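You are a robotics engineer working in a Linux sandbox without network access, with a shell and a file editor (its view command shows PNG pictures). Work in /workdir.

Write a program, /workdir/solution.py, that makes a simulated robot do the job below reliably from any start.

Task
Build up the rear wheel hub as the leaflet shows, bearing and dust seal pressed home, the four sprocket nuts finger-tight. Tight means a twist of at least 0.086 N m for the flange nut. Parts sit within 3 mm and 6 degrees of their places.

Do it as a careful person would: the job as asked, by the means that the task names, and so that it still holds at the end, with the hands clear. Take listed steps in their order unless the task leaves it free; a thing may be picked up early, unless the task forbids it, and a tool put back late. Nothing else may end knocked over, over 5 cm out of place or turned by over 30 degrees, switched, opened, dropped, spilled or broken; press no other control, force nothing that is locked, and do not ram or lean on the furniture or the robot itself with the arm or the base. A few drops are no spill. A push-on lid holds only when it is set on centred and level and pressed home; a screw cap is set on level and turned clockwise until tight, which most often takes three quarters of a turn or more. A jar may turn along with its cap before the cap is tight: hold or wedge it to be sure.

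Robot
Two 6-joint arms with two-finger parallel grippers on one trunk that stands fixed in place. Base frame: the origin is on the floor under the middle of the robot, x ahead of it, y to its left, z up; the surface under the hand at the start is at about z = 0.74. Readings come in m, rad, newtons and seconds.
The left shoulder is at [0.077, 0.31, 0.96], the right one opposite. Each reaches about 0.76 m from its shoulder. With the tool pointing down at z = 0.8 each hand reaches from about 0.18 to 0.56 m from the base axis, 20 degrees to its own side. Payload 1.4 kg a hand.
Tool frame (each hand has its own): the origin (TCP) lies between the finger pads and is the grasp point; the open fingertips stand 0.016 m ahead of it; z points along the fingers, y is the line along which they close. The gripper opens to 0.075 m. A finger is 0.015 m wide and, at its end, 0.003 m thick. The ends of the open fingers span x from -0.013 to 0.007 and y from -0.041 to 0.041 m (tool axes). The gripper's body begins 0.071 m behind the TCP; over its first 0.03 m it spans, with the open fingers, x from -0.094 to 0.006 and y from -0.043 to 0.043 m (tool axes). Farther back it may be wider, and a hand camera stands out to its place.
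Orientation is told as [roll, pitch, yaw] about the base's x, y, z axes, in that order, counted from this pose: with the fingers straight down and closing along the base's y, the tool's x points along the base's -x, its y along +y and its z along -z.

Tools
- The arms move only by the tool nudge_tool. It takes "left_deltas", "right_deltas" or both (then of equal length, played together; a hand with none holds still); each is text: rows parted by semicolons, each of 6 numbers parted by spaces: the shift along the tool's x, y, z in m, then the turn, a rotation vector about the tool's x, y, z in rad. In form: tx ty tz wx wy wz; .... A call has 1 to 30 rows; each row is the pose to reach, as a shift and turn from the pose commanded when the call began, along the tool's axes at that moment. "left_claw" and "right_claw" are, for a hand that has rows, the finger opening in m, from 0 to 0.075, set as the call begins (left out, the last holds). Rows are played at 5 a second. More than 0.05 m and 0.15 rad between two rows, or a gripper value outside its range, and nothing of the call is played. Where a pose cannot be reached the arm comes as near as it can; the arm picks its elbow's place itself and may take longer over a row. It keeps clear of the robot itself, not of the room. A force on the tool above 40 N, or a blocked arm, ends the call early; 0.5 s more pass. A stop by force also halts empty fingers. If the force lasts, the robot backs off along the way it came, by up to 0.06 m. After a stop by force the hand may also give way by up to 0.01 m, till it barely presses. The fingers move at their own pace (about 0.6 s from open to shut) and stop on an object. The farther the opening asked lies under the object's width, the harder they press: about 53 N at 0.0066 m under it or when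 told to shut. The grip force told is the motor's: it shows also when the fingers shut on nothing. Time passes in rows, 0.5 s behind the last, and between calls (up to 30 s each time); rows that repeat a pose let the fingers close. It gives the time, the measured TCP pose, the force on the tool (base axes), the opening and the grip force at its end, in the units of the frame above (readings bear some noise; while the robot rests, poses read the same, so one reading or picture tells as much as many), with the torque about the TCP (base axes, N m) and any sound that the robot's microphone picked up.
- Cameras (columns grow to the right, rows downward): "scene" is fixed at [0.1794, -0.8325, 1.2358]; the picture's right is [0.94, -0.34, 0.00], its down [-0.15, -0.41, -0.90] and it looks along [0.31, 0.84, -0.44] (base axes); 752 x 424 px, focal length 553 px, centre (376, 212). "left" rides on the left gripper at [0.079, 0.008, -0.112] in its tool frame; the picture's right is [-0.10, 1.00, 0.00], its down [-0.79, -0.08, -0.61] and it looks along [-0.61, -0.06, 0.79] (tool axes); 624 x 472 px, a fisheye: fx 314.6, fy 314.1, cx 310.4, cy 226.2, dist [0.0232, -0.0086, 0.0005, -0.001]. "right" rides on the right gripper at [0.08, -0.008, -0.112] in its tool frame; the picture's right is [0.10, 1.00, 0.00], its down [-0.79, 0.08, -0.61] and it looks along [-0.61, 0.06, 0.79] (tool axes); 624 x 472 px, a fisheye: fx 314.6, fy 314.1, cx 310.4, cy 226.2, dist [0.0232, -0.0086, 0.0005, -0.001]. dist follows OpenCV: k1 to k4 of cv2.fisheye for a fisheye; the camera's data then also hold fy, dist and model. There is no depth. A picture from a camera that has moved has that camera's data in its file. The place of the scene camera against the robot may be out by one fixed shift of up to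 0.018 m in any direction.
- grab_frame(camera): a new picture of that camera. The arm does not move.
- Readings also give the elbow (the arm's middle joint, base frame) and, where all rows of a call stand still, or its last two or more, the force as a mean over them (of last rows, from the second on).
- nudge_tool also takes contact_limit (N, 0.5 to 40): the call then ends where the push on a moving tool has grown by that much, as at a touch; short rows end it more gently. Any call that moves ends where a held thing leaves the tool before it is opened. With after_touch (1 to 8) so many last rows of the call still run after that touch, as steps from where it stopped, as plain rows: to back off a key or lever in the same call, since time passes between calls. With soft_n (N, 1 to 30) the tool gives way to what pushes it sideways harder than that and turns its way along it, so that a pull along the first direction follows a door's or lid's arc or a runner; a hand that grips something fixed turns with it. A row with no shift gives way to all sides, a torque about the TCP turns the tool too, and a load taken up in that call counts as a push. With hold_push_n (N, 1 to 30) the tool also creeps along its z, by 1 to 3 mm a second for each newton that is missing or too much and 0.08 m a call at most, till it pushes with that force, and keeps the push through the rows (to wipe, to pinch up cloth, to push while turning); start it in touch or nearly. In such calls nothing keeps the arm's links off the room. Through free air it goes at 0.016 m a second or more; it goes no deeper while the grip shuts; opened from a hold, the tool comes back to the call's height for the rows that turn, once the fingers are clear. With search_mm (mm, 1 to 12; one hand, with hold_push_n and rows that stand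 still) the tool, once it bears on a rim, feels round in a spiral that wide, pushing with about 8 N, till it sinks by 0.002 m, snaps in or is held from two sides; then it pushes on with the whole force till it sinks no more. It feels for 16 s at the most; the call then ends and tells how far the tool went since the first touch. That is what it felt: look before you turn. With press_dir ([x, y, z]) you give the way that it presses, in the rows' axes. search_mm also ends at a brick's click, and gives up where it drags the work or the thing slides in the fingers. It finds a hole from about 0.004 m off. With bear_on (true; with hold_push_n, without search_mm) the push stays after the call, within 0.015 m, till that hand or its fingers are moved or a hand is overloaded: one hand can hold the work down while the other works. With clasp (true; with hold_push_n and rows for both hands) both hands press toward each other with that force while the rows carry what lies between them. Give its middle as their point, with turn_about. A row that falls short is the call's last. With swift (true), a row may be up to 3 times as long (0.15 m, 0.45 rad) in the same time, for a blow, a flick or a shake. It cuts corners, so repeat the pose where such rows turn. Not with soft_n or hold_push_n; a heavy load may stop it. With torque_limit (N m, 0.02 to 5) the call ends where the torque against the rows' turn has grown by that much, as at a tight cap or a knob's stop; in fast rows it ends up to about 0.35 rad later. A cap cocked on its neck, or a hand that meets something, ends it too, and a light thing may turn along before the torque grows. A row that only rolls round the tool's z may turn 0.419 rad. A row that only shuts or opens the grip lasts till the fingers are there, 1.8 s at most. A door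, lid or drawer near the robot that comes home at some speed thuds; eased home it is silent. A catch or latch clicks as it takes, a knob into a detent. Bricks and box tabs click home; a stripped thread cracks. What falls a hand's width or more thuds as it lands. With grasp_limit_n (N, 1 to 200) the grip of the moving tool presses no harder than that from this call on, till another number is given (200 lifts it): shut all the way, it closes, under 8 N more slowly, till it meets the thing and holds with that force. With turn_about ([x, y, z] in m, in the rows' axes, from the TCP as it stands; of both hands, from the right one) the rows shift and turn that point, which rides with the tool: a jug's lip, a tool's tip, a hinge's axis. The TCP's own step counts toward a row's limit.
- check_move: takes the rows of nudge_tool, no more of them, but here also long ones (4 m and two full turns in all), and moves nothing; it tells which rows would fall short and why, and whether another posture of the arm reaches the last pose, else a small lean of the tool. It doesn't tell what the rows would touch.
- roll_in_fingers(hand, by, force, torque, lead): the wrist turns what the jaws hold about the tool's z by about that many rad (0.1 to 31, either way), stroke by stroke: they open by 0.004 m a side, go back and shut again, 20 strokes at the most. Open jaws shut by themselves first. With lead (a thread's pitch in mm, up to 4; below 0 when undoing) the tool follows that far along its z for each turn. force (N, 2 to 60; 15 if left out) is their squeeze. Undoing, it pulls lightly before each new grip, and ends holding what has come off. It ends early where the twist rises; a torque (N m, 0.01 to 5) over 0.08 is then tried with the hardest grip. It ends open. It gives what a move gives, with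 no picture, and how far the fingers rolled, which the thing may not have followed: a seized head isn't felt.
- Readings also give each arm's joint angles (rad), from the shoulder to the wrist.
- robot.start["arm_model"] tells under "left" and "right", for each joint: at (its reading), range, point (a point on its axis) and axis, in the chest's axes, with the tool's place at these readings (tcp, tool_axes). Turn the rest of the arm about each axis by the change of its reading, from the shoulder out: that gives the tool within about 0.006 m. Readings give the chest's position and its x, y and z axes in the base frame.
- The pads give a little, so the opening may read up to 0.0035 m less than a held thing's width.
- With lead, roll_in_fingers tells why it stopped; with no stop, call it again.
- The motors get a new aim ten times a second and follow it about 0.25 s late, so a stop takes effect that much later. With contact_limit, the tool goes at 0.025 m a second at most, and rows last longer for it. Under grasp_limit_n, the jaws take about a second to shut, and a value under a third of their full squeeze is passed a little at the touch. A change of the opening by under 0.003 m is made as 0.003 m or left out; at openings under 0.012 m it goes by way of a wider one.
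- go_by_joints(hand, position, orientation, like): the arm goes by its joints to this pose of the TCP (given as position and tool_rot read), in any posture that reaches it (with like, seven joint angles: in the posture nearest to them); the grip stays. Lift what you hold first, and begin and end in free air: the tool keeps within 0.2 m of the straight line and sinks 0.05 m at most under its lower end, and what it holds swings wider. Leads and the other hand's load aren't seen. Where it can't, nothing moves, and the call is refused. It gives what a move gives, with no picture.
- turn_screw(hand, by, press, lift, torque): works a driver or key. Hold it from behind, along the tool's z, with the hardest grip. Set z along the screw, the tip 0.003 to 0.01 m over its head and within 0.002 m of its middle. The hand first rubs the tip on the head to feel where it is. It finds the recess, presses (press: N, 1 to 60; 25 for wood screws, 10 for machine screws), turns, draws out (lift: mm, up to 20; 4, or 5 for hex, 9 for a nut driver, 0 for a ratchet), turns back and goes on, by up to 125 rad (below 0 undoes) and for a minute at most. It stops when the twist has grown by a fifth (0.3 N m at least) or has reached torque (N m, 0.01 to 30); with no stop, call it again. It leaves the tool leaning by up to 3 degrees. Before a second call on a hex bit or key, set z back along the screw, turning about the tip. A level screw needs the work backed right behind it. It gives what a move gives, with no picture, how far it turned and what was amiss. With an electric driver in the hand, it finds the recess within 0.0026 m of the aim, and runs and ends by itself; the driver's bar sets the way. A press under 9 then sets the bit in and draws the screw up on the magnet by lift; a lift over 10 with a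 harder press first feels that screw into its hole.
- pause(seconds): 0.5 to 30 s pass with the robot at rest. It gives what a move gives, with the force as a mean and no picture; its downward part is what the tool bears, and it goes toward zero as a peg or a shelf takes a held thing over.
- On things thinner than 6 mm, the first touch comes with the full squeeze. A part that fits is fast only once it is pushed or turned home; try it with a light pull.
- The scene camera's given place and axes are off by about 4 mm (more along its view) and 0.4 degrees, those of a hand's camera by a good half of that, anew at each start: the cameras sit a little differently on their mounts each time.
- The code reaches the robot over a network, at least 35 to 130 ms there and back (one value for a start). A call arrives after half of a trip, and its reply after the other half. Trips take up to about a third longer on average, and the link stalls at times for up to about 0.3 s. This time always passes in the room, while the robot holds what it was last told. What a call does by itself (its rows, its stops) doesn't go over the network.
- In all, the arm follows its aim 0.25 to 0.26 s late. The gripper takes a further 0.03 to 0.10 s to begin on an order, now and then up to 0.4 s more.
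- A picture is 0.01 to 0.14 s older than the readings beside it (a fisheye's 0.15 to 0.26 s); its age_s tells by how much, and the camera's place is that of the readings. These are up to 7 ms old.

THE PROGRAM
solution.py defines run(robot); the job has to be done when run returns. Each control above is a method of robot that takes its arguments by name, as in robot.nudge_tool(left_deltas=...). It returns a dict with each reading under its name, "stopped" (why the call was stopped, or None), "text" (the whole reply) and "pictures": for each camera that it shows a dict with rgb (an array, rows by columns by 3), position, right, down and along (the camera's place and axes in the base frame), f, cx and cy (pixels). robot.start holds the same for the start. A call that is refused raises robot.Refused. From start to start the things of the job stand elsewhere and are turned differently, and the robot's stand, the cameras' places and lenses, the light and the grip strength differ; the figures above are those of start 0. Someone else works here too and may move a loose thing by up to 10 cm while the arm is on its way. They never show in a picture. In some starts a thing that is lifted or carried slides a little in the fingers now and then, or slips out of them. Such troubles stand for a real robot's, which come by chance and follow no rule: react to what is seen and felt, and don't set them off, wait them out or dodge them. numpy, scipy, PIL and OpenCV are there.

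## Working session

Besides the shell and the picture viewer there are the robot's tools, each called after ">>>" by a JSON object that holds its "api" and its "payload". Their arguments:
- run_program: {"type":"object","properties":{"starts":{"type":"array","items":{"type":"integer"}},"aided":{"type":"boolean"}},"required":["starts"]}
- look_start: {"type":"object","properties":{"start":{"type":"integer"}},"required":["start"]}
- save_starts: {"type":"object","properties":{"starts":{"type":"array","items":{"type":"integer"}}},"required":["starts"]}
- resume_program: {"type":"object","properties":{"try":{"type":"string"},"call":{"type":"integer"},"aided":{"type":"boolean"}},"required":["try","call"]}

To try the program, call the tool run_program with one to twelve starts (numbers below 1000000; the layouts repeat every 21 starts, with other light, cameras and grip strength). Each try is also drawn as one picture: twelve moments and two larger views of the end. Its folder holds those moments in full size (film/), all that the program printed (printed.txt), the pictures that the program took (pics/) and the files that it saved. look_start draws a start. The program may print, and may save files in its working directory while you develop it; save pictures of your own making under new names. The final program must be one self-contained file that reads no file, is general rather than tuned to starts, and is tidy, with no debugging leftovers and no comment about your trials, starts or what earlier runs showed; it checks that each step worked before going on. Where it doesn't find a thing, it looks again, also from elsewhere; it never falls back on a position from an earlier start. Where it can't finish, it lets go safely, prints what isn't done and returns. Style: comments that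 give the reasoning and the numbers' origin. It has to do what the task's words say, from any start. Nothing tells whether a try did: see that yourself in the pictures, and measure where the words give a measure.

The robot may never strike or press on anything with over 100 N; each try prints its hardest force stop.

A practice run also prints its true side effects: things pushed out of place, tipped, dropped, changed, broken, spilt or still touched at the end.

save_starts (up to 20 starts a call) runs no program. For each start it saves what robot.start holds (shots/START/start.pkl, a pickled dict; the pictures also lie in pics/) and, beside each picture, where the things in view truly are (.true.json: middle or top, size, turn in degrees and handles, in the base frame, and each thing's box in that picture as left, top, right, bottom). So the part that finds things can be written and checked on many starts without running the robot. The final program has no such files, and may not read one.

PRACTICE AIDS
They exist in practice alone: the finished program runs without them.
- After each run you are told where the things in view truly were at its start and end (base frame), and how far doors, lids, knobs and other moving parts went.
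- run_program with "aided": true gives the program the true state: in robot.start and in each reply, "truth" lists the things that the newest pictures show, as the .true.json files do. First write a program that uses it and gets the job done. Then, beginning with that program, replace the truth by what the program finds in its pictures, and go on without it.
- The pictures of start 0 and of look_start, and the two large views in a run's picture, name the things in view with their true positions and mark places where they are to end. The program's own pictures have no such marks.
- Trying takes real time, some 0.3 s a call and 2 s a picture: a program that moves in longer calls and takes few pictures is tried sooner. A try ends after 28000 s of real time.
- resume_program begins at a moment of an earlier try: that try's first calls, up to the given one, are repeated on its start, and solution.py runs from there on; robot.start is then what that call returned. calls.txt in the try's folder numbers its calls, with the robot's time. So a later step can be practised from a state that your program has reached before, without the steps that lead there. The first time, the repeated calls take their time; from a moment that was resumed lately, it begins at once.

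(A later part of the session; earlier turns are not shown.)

```bash
cd /workdir; cat src/e_bench.py | cut -c1-220
```

```text
# ---------------------------------------------------------------- the kinds of parts

ALL_TURNS = np.array([turn(z=yaw) for yaw in np.arange(24) * 15 * DEG])
LEANS = tuple(np.arange(14) * 0.07)       # at 0.91 rad the camera comes down to the bench
SURE, DOUBTFUL = 0.6, 0.4        # shares of a shape's edges that match: on bare wood about 0.2 do
TIPS = 16 * MM                   # from the TCP to the fingertips


def round_grips(radius, z, width, angles, at=0):
    """Grips (x, y, height of the fingertips, yaw, width) that close along a radius of a circle about (at, 0)."""
    return [(at + radius * np.cos(a), radius * np.sin(a), z, a + side * np.pi / 2, width) for a in angles for side in (-1, 1)]


class Kind:
    """A sort of part. It looks alike in `turns` places round its axis (0: in all), and `discs` (x, y, radius, top) cover it."""

    def __init__(self, name, shape, colour, grips, count=1, turns=0, discs=None, rough=(), weight=0.3, rest=0, squeeze=200):
        self.name, self.shape, self.colour, self.count, self.turns = name, shape, colour, count, turns
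        self.grips, self.rough, self.weight, self.rest, self.squeeze = grips, list(rough), weight, rest * MM, squeeze
        self.discs = np.array(discs or [(0, 0, shape.radius / MM, shape.height / MM)]) * MM
        self.radius = (length(self.discs[:, :2]) + self.discs[:, 2]).max()
        self.sort, self.postures, self.flips, self.sure = self, [self], [], SURE
        self.gripped, self.leans = shape, LEANS          # how it looks in the fingers, and how far they may lean to lift it
        self.hull = np.vstack([arc(radius, z, at=(x, y))[::3, :3] * MM for x, y, radius, top in self.discs / MM for z in (0, top)])

    def may_fall(self, rotation, turns, discs, grips, flips, sure=SURE):
        """Adds a way to lie. Let go after any of the rotations `flips` (in degrees, the best first), it lies nearer to upright."""
        shape = Shape([self.shape.sharp], self.shape.solid, self.shape.barrels, self.shape.set_on_bench(rotation))
        fallen = Kind(self.name, shape, self.colour, grips, turns=turns, discs=discs, squeeze=min(self.squeeze, 20))
        fallen.sort, fallen.flips = self, [shape.set_on_bench(turn(*np.multiply(flip, DEG))) for flip in flips]
        fallen.sure = sure
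        self.postures.append(fallen)

    def yaws(self):
        """The turns to start a fit from: so close that the part's rim moves by 7 mm from one to the next."""
        return np.arange(0, 2 * np.pi / self.turns - 0.01, min(7 * MM / self.radius, 20 * DEG)) if self.turns else [0.0]

    def likenesses(self):
        """The turns that leave the part as it is."""
        return ALL_TURNS[::len(ALL_TURNS) // self.turns if self.turns else 1]

    def doubt(self, across):
        """How far a part that stands on the bench may be from where it is thought to be; the rack may tilt its sprocket."""
        return spread(across, 3, 3, 6) if self.rest else spread(across, 1.5, 0.4, 8)

    @functools.cache
    def grasps(self, leans, rough):
        """The tool's poses in the part's frame, with the width, the lean and a cost for each."""
        grasps = []
        for (x, y, z, yaw, width, *cost), lean in itertools.product(self.grips + self.rough * rough, leans):
            # The more the fingers lean, the more it is a corner, 6 mm off the axis, that grips and that is lowest.
            corner = 5.4 * np.sin(lean)
            tips = tool_pose(np.array([x, y, z + (6 - abs(corner)) * abs(np.sin(lean))]) * MM, yaw, lean)
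            grasps.append((tips @ shift(x=-corner * MM, z=-TIPS), width * MM, lean, abs(lean) + sum(cost)))
        return [np.array(column) for column in zip(*grasps)]


ROUND, HALF_ROUND, QUARTERS = np.arange(36) * 10 * DEG, np.arange(18) * 10 * DEG, np.arange(4) * 90 * DEG
# The hub is drawn along by its wall, clear of the ribs and above the flange.
HUBS = Kind("hub", HUB, "grey", round_grips(58.4, 54, 4.2, np.add.outer(QUARTERS, np.arange(25, 66, 10) * DEG).ravel()),
            turns=4, discs=[(0, 0, 72, 50.3), (0, 0, 60.5, 62)], weight=0)
CARRIERS = Kind("carrier", CARRIER, "grey", round_grips(0, 27, 51.6, QUARTERS[:2]), turns=4,
                discs=[(0, 0, 58, 24), (0, 0, 49, 41)], weight=4.7)
# The sprocket is wider than the fingers open, so they take it between bore and rim. It lies on a rack.
SPROCKETS = Kind("sprocket", SPROCKET, "black", round_grips(49.7, 1, 47, ROUND), turns=4, discs=[(0, 0, 74, 6)], weight=6.2, rest=9)
SPROCKETS.leans = LEANS[:3]      # leaning more, only the fingertips' corners hold the thin plate
# A damper is taken lightly, since it squashes, and across its middle, where it hangs level. Failing that it is taken
# by one lobe; out of reach, askew; at worst from corner to corner, which mostly just spins it round.
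DAMPERS = Kind("damper", DAMPER, "black",
               round_grips(39.3, 14, 31.5, [0], -POCKET) + [(*grip, 0.35) for grip in round_grips(40, 15, 30.6, (-0.41, 0.41), -POCKET)],
               count=4, turns=1, squeeze=15, discs=[(1, 17.5, 21, 22), (1, -17.5, 21, 22)],
               rough=[(x, y, 12, yaw + skew, width, 0.45) for x, y, _, yaw, width in round_grips(40, 0, 31, (-0.5, -0.3, 0.3, 0.5), -POCKET)
                      for skew in (-0.15, 0, 0.15)]
               + [(-7.5, side * 10.3, 12, side * 67 * DEG + yaw, 58, 1.1) for side in (-1, 1) for yaw in QUARTERS[1::2]])
DAMPERS.gripped = damper_shape(0.98)
BEARINGS = Kind("bearing", BEARING, "red", round_grips(0, 5.5, 36.6, HALF_ROUND))
# The seal is soft; held by its wall it stays round.
SEALS = Kind("seal", SEAL, "green", round_grips(16, 2.5, 8, ROUND), squeeze=12)
TUBES = Kind("tube", TUBE, "black", round_grips(0, 21, 18.9, HALF_ROUND))
COLLARS = Kind("collar", COLLAR, "plain", round_grips(0, 12, 22.4, HALF_ROUND))
NUTS = Kind("nut", NUT, "brass", round_grips(0, 4.5, 13, np.arange(3) * np.pi / 3), count=4, turns=6, squeeze=30)
# Large parts come first, so that no small one is made out in a piece of a large one.
KINDS = [HUBS, CARRIERS, SPROCKETS, DAMPERS, BEARINGS, SEALS, TUBES, COLLARS, NUTS]

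# How a part may lie that has slipped out of the fingers. Taken with the fingers leaning one way and let go with them
# leaning the other, it turns by a right angle or so; the rest it falls by itself, or it takes a second go.
FLIP_LEANS = tuple(np.arange(-8, 14) * 0.07)
TUBES.may_fall(turn(y=90 * DEG), 2, [(x, 0, 12.6, 19) for x in (-8.5, 8.5)], [(x, 0, 3, yaw, 18.9) for x in (-6, 0) for yaw in (0, np.pi)],
               [(0, 85, 0), (0, 74, 0)])
COLLARS.may_fall(turn(y=90 * DEG), 2, [(0, 0, 15.5, 22.4)], [(x, 0, 5, yaw, 22.4) for x in (0, 3) for yaw in (0, np.pi)],
                 [(0, -80, 0), (0, -66, 0)], sure=0.5)
NUTS.may_fall(turn(y=100 * DEG), 1, [(0, 0, 10, 17)], [(x, 0, 3, yaw, 15.5) for x in (0, 2) for yaw in (0, np.pi)], [(0, -85, 0), (0, -70, 0)], sure=0.53)
NUTS.may_fall(turn(y=np.pi), 6, [(0, 0, 8.6, 12)], [(0, 0, 5, yaw, 17) for yaw in (0, np.pi)], [(0, 85, 0), (0, 68, 0)])
# Upside down, a damper is taken by one lobe and stood on the other. From its outer or inner side or either end,
# it is tipped toward its bridge.
DAMPERS.may_fall(turn(y=np.pi), 1, [(0, 17.5, 21, 22), (0, -17.5, 21, 22)], round_grips(40, 13, 30.6, (np.pi - 0.5, np.pi + 0.5), POCKET),
                 [angle * np.array([side * np.cos(0.5), -np.sin(0.5), 0]) for angle in (105, 95, 85) for side in (-1, 1)])
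for SPIN, TOP, PLACES in ((0, 36, (-14, 14)), (180, 36, (-14, 14)), (135, 52, (-13,)), (-135, 52, (13,))):
    DAMPERS.may_fall(turn(y=90 * DEG) @ turn(z=SPIN * DEG), 1, [(0, y, 16, TOP) for y in (-20, 0, 20)],
                     [(0, y, TOP - 16, yaw, 22) for y in PLACES for yaw in QUARTERS[1::2]], [(0, -55, 0), (0, -45, 0)], sure=0.68)


class Part:
    def __init__(self, kind, pose):
        self.kind, self.shape, self.pose, self.level, self.fitted = kind, kind.shape, pose, TABLE, False

    def discs(self):
        """Rows of x, y, radius and the height of the top, on the bench."""
        tops = apply(self.pose, self.kind.discs[:, [0, 1, 3]])
        return np.c_[tops[:, :2], self.kind.discs[:, 2], tops[:, 2]]



# ---------------------------------------------------------------- the bench and what lies on it

CELL = 2.5 * MM
GRID = np.stack(np.meshgrid(np.arange(0.2, 0.96, CELL), np.arange(-0.7, 0.7, CELL), indexing="ij"), -1)


def disc(radius):
    return cv2.getStructuringElement(cv2.MORPH_ELLIPSE, (2 * round(radius / CELL) + 1,) * 2)


def lookup(chart, points):
    cells = np.clip(np.round((points[..., :2] - GRID[0, 0]) / CELL).astype(int), 0, np.array(chart.shape) - 1)
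    return chart[cells[..., 0], cells[..., 1]]


def largest_patch(mask):
    """The convex hull of a mask's largest patch."""
    count, patches, sizes, _ = cv2.connectedComponentsWithStats(mask)
    hull = np.zeros_like(mask)
    if count > 1:
        cv2.fillConvexPoly(hull, cv2.convexHull(cv2.findNonZero(np.uint8(patches == 1 + sizes[1:, -1].argmax()))), 1)
    return hull


def stencil(kind, yaw):
    """Weights that count the cells under a part for it and those just round it against it."""
    half = round(kind.radius / CELL) + 5
    inside = np.zeros((2 * half + 1,) * 2, np.uint8)
    corners = np.round(apply(turn(z=yaw), kind.hull)[:, 1::-1] / CELL * 16).astype(np.int32) + 16 * half
    cv2.fillConvexPoly(inside, cv2.convexHull(corners), 1, shift=4)
    inside, around = cv2.erode(inside, disc(CELL)), cv2.dilate(inside, disc(4 * CELL)) - inside
    return inside / inside.sum() - 0.7 * around / around.sum()


class Bench:
    def __init__(self):
        self.parts = []
        self.lost = []                               # kinds and last places of parts that have yet to be looked for
        self.dropped = set()                         # the kinds of which one may have fallen over
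        self.hints = []                              # places where something was seen that may be a missing part
        # How far each cell lies inside the bench's free top. Until that is seen, it is taken to be what both hands reach.
        self.margin = np.min((0.24, 0.35) - abs(GRID - (0.54, 0)), axis=-1)
        # The leaflet's ends in y and its foot as a polynomial in y. Until it is seen, it is taken to be near and wide.
        self.leaflet = -1.0, 1.0, [0.0, 0.62]

    def all(self, kind):
        return [part for part in self.parts if part.kind.sort is kind]

    def missing(self):
        return [kind for kind in KINDS if len(self.all(kind)) < kind.count]

    def around(self, pose, *but):
        """The parts, as (shape, pose), that are near enough to hide something at this pose."""
        return [(part.shape, part.pose) for part in self.parts
                if part not in but and length(part.pose[:2, 3] - pose[:2, 3]) < part.kind.radius + 0.1]

    def votes(self, views, colour, z, farthest):
        """For each cell at height z: how many views show it in this colour, and how many show it at all."""
        shown, seen = np.zeros((2, *GRID.shape[:2]), np.float32)
        for view in views:
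            unexplained = np.uint8(view.past_hand)
            for part in self.parts:
                cv2.fillConvexPoly(unexplained, cv2.convexHull(np.int32(np.round(view.project(apply(part.pose, part.kind.hull))))), 0)
            unexplained = cv2.erode(unexplained, np.ones((7, 7)))
            pixels = np.float32(view.project(np.dstack([GRID, np.full(GRID.shape[:2], z)])))
            near = length(GRID - view.eye[:2]) < farthest
            shown += near * cv2.remap(unexplained * view.colours[colour], pixels, None, cv2.INTER_NEAREST)
            seen += near * cv2.remap(unexplained, pixels, None, cv2.INTER_NEAREST)
        return shown, seen

    def best_views(self, views, kind, pose, *but):
        """The views that show most of a part at this pose, the best first."""
        whole, shown = [], []
        for view in views:
            if view.in_frame(view.project(apply(pose, kind.hull))).mean() > 0.75:
                extents = [view.trace(edges, pose)[3].sum() for edges in (
                    view.seen_edges(kind.shape, pose, self.around(pose, *but)), view.seen_edges(kind.shape, pose, (), past_hand=False))]
                if extents[0] > 0.6 * extents[1]:
                    shown.append((extents[0], view))
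        return [view for _, view in sorted(shown, key=lambda pair: -pair[0])]

    def refine(self, view, shape, guess, doubt, pixels, *but, yaws=(0,), reach=5):
        """The best fit of a shape within so many pixels of `guess`, from a start at each of these further turns."""
        others, fits = self.around(guess, *but), []
        for yaw in yaws:
            start = guess @ turn(z=yaw)
            # The slide gives a direction; the range is that which departs least from the guess, above all in height.
            ray = view.slide(shape, start, pixels, others)[:3, 3] - view.eye
            weighted = ray / doubt[:3] ** 2
            start = rigid(start[:3, :3], view.eye + ray * (weighted @ (guess[:3, 3] - view.eye)) / (weighted @ ray))
            fits.append(view.fit(shape, start, doubt, others, reach))
        return max(fits, key=lambda fit: fit.match)

    def patches(self, views, kind):
        """Where a patch of this kind's colour and size stands out, as (score, pose), the likeliest first."""
        level = TABLE + kind.rest
        shown, seen = self.votes(views, kind.colour, level + kind.shape.height / 2, 0.45)
        # Floor and leaflet are grey and black too: along their borders nothing stands out.
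        share = np.where(self.margin > 0, shown / (seen + 0.3), kind.colour in ("plain", "grey", "black"))
        yaws = kind.yaws()[::2] if kind.turns == 1 else [0.0]
        scores = np.array([cv2.filter2D(share, -1, stencil(kind, yaw)) for yaw in yaws])
        scores *= (self.margin > 0) & (self.gaps(GRID) > 0.5 * kind.discs[0, 2])
        while scores.max() > 0.28:
            index, *cell = np.unravel_index(scores.argmax(), scores.shape)
            yield scores.max(), upright((*GRID[tuple(cell)], level), yaws[index])
            scores *= length(GRID - GRID[tuple(cell)]) > max(kind.radius, 0.02)

    def identify(self, views, kinds, guess, *but):
        """The part, of one of these kinds, that explains most of what the best two views show near `guess`, and how well it matches."""
        found = []
        for view in self.best_views(views, kinds[0], guess, *but)[:2]:
            for kind in kinds:
                # A damper's patch tells which way it lies, though not which is its front; unless it stands on end.
                lengthwise = kind.sort is DAMPERS and kind.shape.height < 0.04
                yaws = np.add.outer([0, np.pi], [-0.2, 0, 0.2]).ravel() if lengthwise else kind.yaws()
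                found.append(self.refine(view, kind.shape, guess, kind.doubt(8), 12 + 12 * (kind.shape.height > 0.04), *but, yaws=yaws))
        if not found:
            return None, 0
        fits = np.reshape(found, (-1, len(kinds))).T
        evidence = [sum(fit.extent * (fit.match - kind.sure + 0.2) for fit in each) for kind, each in zip(kinds, fits)]
        best = max(fits[np.argmax(evidence)], key=lambda fit: fit.match)
        LOG("identify", views, kinds, guess, fits, evidence)
        return Part(kinds[np.argmax(evidence)], best.pose), best.match

    def search(self, views):
        """Adds the missing parts that these views show."""
        self.hints = []
        for kind in self.missing():
            for score, guess in itertools.islice(self.patches(views, kind), 6 if kind.radius > 0.03 else 20):
                # The more ways a part may lie, the sooner something else fits: only a clear patch may be a fallen part.
                part, match = self.identify(views, kind.postures if kind in self.dropped and score > 0.4 else [kind], guess)
                LOG("patch", kind.name, guess[:2, 3], float(score), float(match))
                free = part and lookup(self.margin, part.pose[:2, 3]) > 3 * MM and self.gaps(part.pose[:2, 3]) > 0.5 * kind.discs[0, 2]
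                if free and match > part.kind.sure:
                    self.parts.append(part)
                elif lookup(self.margin, guess[:2, 3]) > 0.015:
                    self.hints.append((score, kind, guess[:2, 3]))
                if kind not in self.missing():
                    break

    def resight(self, view, part, pixels):
        """Takes a loose part's place from this view. Returns how well it matched there."""
        guess = part.pose if part.kind.rest else levelled(part.pose, part.level)
        # A nut's flats show only from close by.
        yaws = np.array([0, -20, 20]) * DEG if part.kind.sort is NUTS and pixels > 5 else [0]
        fit = self.refine(view, part.shape, guess, part.kind.doubt(0.4 * pixels), pixels, part, yaws=yaws)
        if fit.match > DOUBTFUL:
            part.pose = fit.pose if part.kind.rest else levelled(fit.pose, fit.pose[2, 3])
        LOG("sight", part, view, fit.match, guess)
        return fit.match

    def lose(self, part):
        self.parts.remove(part)
        self.lost.append((part.kind.sort, part.pose[:2, 3]))
        self.dropped.add(part.kind.sort)

    def review(self, view, *but):
        """Checks the loose parts near the hand, and strikes out those that are no longer where they were."""
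        for part in [part for part in self.parts if not part.fitted and part not in but]:
            if length(part.pose[:2, 3] - view.tool[:2, 3]) < 0.1 + part.kind.radius and self.best_views([view], part.kind, part.pose, part):
                if self.resight(view, part, 12) < DOUBTFUL - 0.07:
                    self.lose(part)

    def discs(self, *but):
        return np.vstack([np.zeros((0, 4))] + [part.discs() for part in self.parts if part not in but])

    def gaps(self, places, *but):
        """How far these places lie from the nearest part."""
        return functools.reduce(np.minimum, (length(places[..., :2] - (x, y)) - radius for x, y, radius, _ in self.discs(*but)), 1.0)

    def chart(self, views):
        """Finds the bench's top from where the views show wood, and on it the leaflet from where they show paper."""
        wood, seen = self.votes(views, "wood", TABLE, 0.6)
        paper, _ = self.votes(views, "grey", TABLE, 0.6)
        top = largest_patch(cv2.erode(np.uint8(wood > 0.6 * seen), disc(CELL)))
        paper = top * (paper > 0.5 * seen) * (wood < 0.15 * seen)
        for operation, radius in ((cv2.MORPH_CLOSE, 0.005), (cv2.MORPH_OPEN, 0.015), (cv2.MORPH_CLOSE, 0.04)):
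            paper = cv2.morphologyEx(paper, operation, disc(radius))
        paper = largest_patch(paper)
        if paper.any():
            # Of the leaning leaflet only the foot is seen where it is.
            columns = np.flatnonzero(paper.any(axis=0))
            x, y = GRID[paper.argmax(axis=0)[columns], columns].T
            foot = np.polyfit(y[len(y) // 5:-len(y) // 5], x[len(y) // 5:-len(y) // 5], 1)
            ends = y[x < np.polyval(foot, y) + 0.03]
            self.leaflet = ends.min(), ends.max(), foot
        self.margin = np.minimum(cv2.distanceTransform(top, cv2.DIST_L2, 5) * CELL,
                                 self.off_leaflet(np.dstack([GRID, np.full(top.shape, TABLE)])))

    def off_leaflet(self, points):
        """How far points are from the leaflet. It leans back by some 30 degrees; 24 are allowed for."""
        right, left, foot = self.leaflet
        x, y, z = np.moveaxis(points, -1, 0)
        return np.maximum(np.maximum(right - y, y - left), 0.91 * (np.polyval(foot, y) + 0.45 * (z - TABLE) - x)) - 4 * MM

    def clearance(self, points, *but):
        """For each set of points: how near it comes to the leaflet or a part."""
        least = self.off_leaflet(points).min(axis=-1)
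        for x, y, radius, top in self.discs(*but):
            least = np.minimum(least, np.maximum(length(points[..., :2] - (x, y)) - radius, points[..., 2] - top).min(axis=-1))
        return least

    def skyline(self):
        """The height of the highest part; that of the hub, if it is yet to be found."""
        return max(TABLE + HUB.height, self.discs()[:, 3].max(initial=0))
```

```bash
cd /workdir; for f in runs/03[3-9]*/log.txt runs/040*/log.txt; do grep -B1 'said: stopped' $f | grep -B1 -E 'passed its limit|blocked' | cut -c1-130 | sed "s|^|${f:5:12} |"; done | grep -v '^.* --$' | grep -v 'torque' | head -60; cat runs/040_start12/calls.txt | sed -n 298,304p | cut -c1-300
```

```text
034_start10/ #283 t473 miss [1.4 0.5 0.2 -0.2 0.2 -1.4]
034_start10/ #284 t475   said: stopped in row 1 (right hand): the force on the tool passed its limit at 40 N (the readings are from after the s
034_start11/ #188 t308 miss [0.5 -0.3 0.9 -0.1 -0.1 1.0]
034_start11/ #189 t310   said: stopped in row 1 (right hand): the force on the tool passed its limit at 40 N (the readings are from after the s
038_start13/ #630 t943 tips 19.2
038_start13/ #639 t954   said: stopped in row 7 (right hand): the force on the tool passed its limit at 40 N (the readings are from after the s
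040_start12/ #301 t481 gauge [0.3 1.1 37.0 0.4 -0.4 0.1] m 0.70 0.56 w9.5 TRUE-est [-0.8 0.0 1.0] h8
040_start12/ #302 t483   said: stopped in row 2 (left hand): the force on the tool passed its limit at 40 N (the readings are from after the st
040_start13/ #410 t660 tips 18.66
040_start13/ #419 t670   said: stopped in row 7 (right hand): the force on the tool passed its limit at 40 N (the readings are from after the s
298 478.5 s grab_frame
299 480.3 s nudge_tool
300 481.4 s nudge_tool
301 481.5 s grab_frame
302 482.9 s nudge_tool
303 484.0 s nudge_tool
304 484.8 s go_by_joints
```

```bash
cd /workdir; cat dev/off.py | cut -c1-240; cat dev/ed.py; cat dev/mk.sh; cat dev/dryall.sh; cat src/a_geometry.py
```

```text
import sys,glob,pickle,time; sys.path.insert(0,'/workdir/dev')
exec(''.join(open(f).read() for f in sorted(glob.glob('/workdir/src/[a-z]_*.py'))))
np.set_printoptions(precision=4,suppress=True,linewidth=200)
class FakeArm:
    def __init__(s,cam,tool,side): s.cam,s.tool,s.side=cam,tool,side
    def true_pose(s,q): return s.tool
    def mount(s): return inverse(s.tool)@s.cam
def mkview(l,raw=False):
    cam,tool=l['raw'] if raw else (l['camera'],l['tool'])
    return View(dict(rgb=l['rgb'],f=l['focal'][0],fy=l['focal'][1],cx=l['centre'][0],cy=l['centre'][1],dist=l['bend'][:4][::-1]),FakeArm(cam,tool,l['side']),None,l['opening'])
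def sheet(ims,cols,name='/workdir/v/m.png',size=None):
    if size: ims=[cv2.resize(i,(size,size*i.shape[0]//i.shape[1]),interpolation=cv2.INTER_AREA) for i in ims]
    while len(ims)%cols: ims.append(ims[0]*0)
    cv2.imwrite(name,np.vstack([np.hstack(ims[i:i+cols]) for i in range(0,len(ims),cols)]))
SURV=[0,1,2,3,4,5,6,7,8,9,13,19]
def surv(i): return pickle.load(open(f'/workdir/runs/028_start{i}/survey.pkl','rb'))
def truth_pose(t):
    T=upright((*t['centre'][:2],t['foot_top_z'][0]),t['yaw']*DEG)
    return T
_x=open('/workdir/dev/xlib.py').read(); exec(_x[_x.index('def draw('):_x.index('def look_pose')])
import json
def loadpic(f):
    p={k:(np.array(v) if isinstance(v,list) else v) for k,v in json.load(open(f[:-4]+'.json')).items()}; p['rgb']=cv2.imread(f)[...,::-1].copy(); return p
def alltruth(i):
    out=[]
    for f in glob.glob(f'/workdir/shots/{i}/pics/*.true.json'):
        for t in json.load(open(f))['things']:
            if not any(t['name']==o['name'] and t['centre']==o['centre'] for o in out): out.append(t)
    return out
def rawarms(i):
    class FR: start=pickle.load(open(f'/workdir/shots/{i}/start.pkl','rb'))
    return {h:Arm(FR,h,dict(FR.start)) for h in SHOULDERS}
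def rawview(arms,f,opening=.05):
    a=arms[f[:-4].split('_')[-1]]; p=loadpic(f); return View(p,a,a.joints(camera_pose(p)@inverse(a.given_mount)),opening)
def LOG(*a): pass
_x=open('/workdir/dev/log.py').read(); exec(_x[_x.index('import pickle'):_x.index('def LOG')]); 
class NoRobot:
    class Refused(Exception): pass
def kload(f):
    K=load(f,NoRobot); v=K['view']; v.image=cv2.GaussianBlur(v.rgb.astype(np.float32),(0,0),.6); return K
def sub(f,a,b):
    import glob
    f=glob.glob('/workdir/src/'+f+'_*.py')[0] if len(f)==1 else f
    s=open(f).read(); assert s.count(a)==1,(f,a[:70],s.count(a)); open(f,'w').write(s.replace(a,b))
def between(f,a,b,new):
    import glob
    f=glob.glob('/workdir/src/'+f+'_*.py')[0] if len(f)==1 else f
    s=open(f).read(); assert s.count(a)==1,(f,a[:70],s.count(a)); i=s.index(a); j=s.index(b,i+1) if b else len(s); open(f,'w').write(s[:i]+new+s[j:])
#!/bin/bash
# dev build: mk.sh "{'until':3}"   final build: mk.sh final
cd /workdir
if [ "$1" = final ]; then cat src/[a-z]_*.py | grep -v '^ *LOG(' > solution.py; else echo "${1:-dict()}" > dev/cfg.txt; cat src/[a-z]_*.py dev/log.py > solution.py; fi
python -m py_compile solution.py
cd /workdir/dev; seq 0 19 | OMP_NUM_THREADS=1 xargs -P 2 -n 1 python dry.py > /tmp/dry.txt 2>&1; sort -n /tmp/dry.txt | grep -E '!!|HIT|\(no|Error' | cut -c1-700; sort -n /tmp/dry.txt | awk '{n=gsub(/>>/,""); printf "%s:%d ", $1, n}'
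"""Builds up the rear wheel hub as its leaflet shows."""
import collections
import functools
import itertools
import re

import cv2
import numpy as np
from scipy.spatial.transform import Rotation

MM = 1e-3
DEG = np.pi / 180
TABLE = 0.74                     # height of the bench; the arms are calibrated against it
UP = np.array([0.0, 0.0, 1.0])
DOWNWARD = np.diag([-1.0, 1.0, -1.0])    # the tool's axes at roll = pitch = yaw = 0


# ---------------------------------------------------------------- poses (4 x 4 matrices)

def rigid(rotation, position=(0, 0, 0)):
    pose = np.eye(4)
    pose[:3, :3], pose[:3, 3] = rotation, position
    return pose


def shift(x=0.0, y=0.0, z=0.0):
    return rigid(np.eye(3), (x, y, z))


def turn(x=0.0, y=0.0, z=0.0):
    return rigid(Rotation.from_rotvec([x, y, z]).as_matrix())


def upright(position, yaw=0.0):
    return shift(*position) @ turn(z=yaw)


def tool_pose(position, yaw, lean=0.0):
    """The fingers point down, swung forward by `lean` toward the heading `yaw`."""
    return upright(position, yaw) @ turn(y=-lean) @ rigid(DOWNWARD)


def inverse(pose):
    return np.linalg.inv(pose)


def apply(pose, points):
    """Maps points by a pose, or a list of points by each of a stack of poses."""
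    return np.asarray(points) @ np.swapaxes(pose[..., :3, :3], -1, -2) + (pose[:3, 3] if pose.ndim == 2 else pose[..., None, :3, 3])


def moved(pose, step):
    """The pose shifted by step[:3] and turned about its own origin by step[3:], in outer axes."""
    return rigid(turn(*step[3:])[:3, :3] @ pose[:3, :3], pose[:3, 3] + step[:3])


def offset(start, end):
    """The step with which `moved` takes start to end; also for stacks of poses."""
    rotation = end[..., :3, :3] @ np.swapaxes(start[..., :3, :3], -1, -2)
    return np.concatenate([end[..., :3, 3] - start[..., :3, 3], Rotation.from_matrix(rotation).as_rotvec()], -1)


def off_line(places, start, end):
    """How far places lie from the straight line between two points."""
    run = end - start
    along = np.clip(dot(places - start, run) / (dot(run, run) + 1e-9), 0, 1)
    return length(places - start - along[..., None] * run)


def heading(vector):
    return np.arctan2(vector[..., 1], vector[..., 0])


def yaw_of(pose):
    return heading(pose[..., :3, 0])


def levelled(pose, z):
    return upright((*pose[:2, 3], z), yaw_of(pose))


def tilt_of(pose):
    return np.arccos(np.clip(pose[2, 2], -1, 1))


def wrapped(angle, period=2 * np.pi):
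    return (angle + period / 2) % period - period / 2


def length(vector):
    return np.linalg.norm(vector, axis=-1)


def dot(first, second):
    return (first * second).sum(axis=-1)


def spread(across, up, tilt, yaw):
    """Standard deviations of a pose, from millimetres and degrees."""
    return np.array([across * MM, across * MM, up * MM, tilt * DEG, tilt * DEG, yaw * DEG])
```

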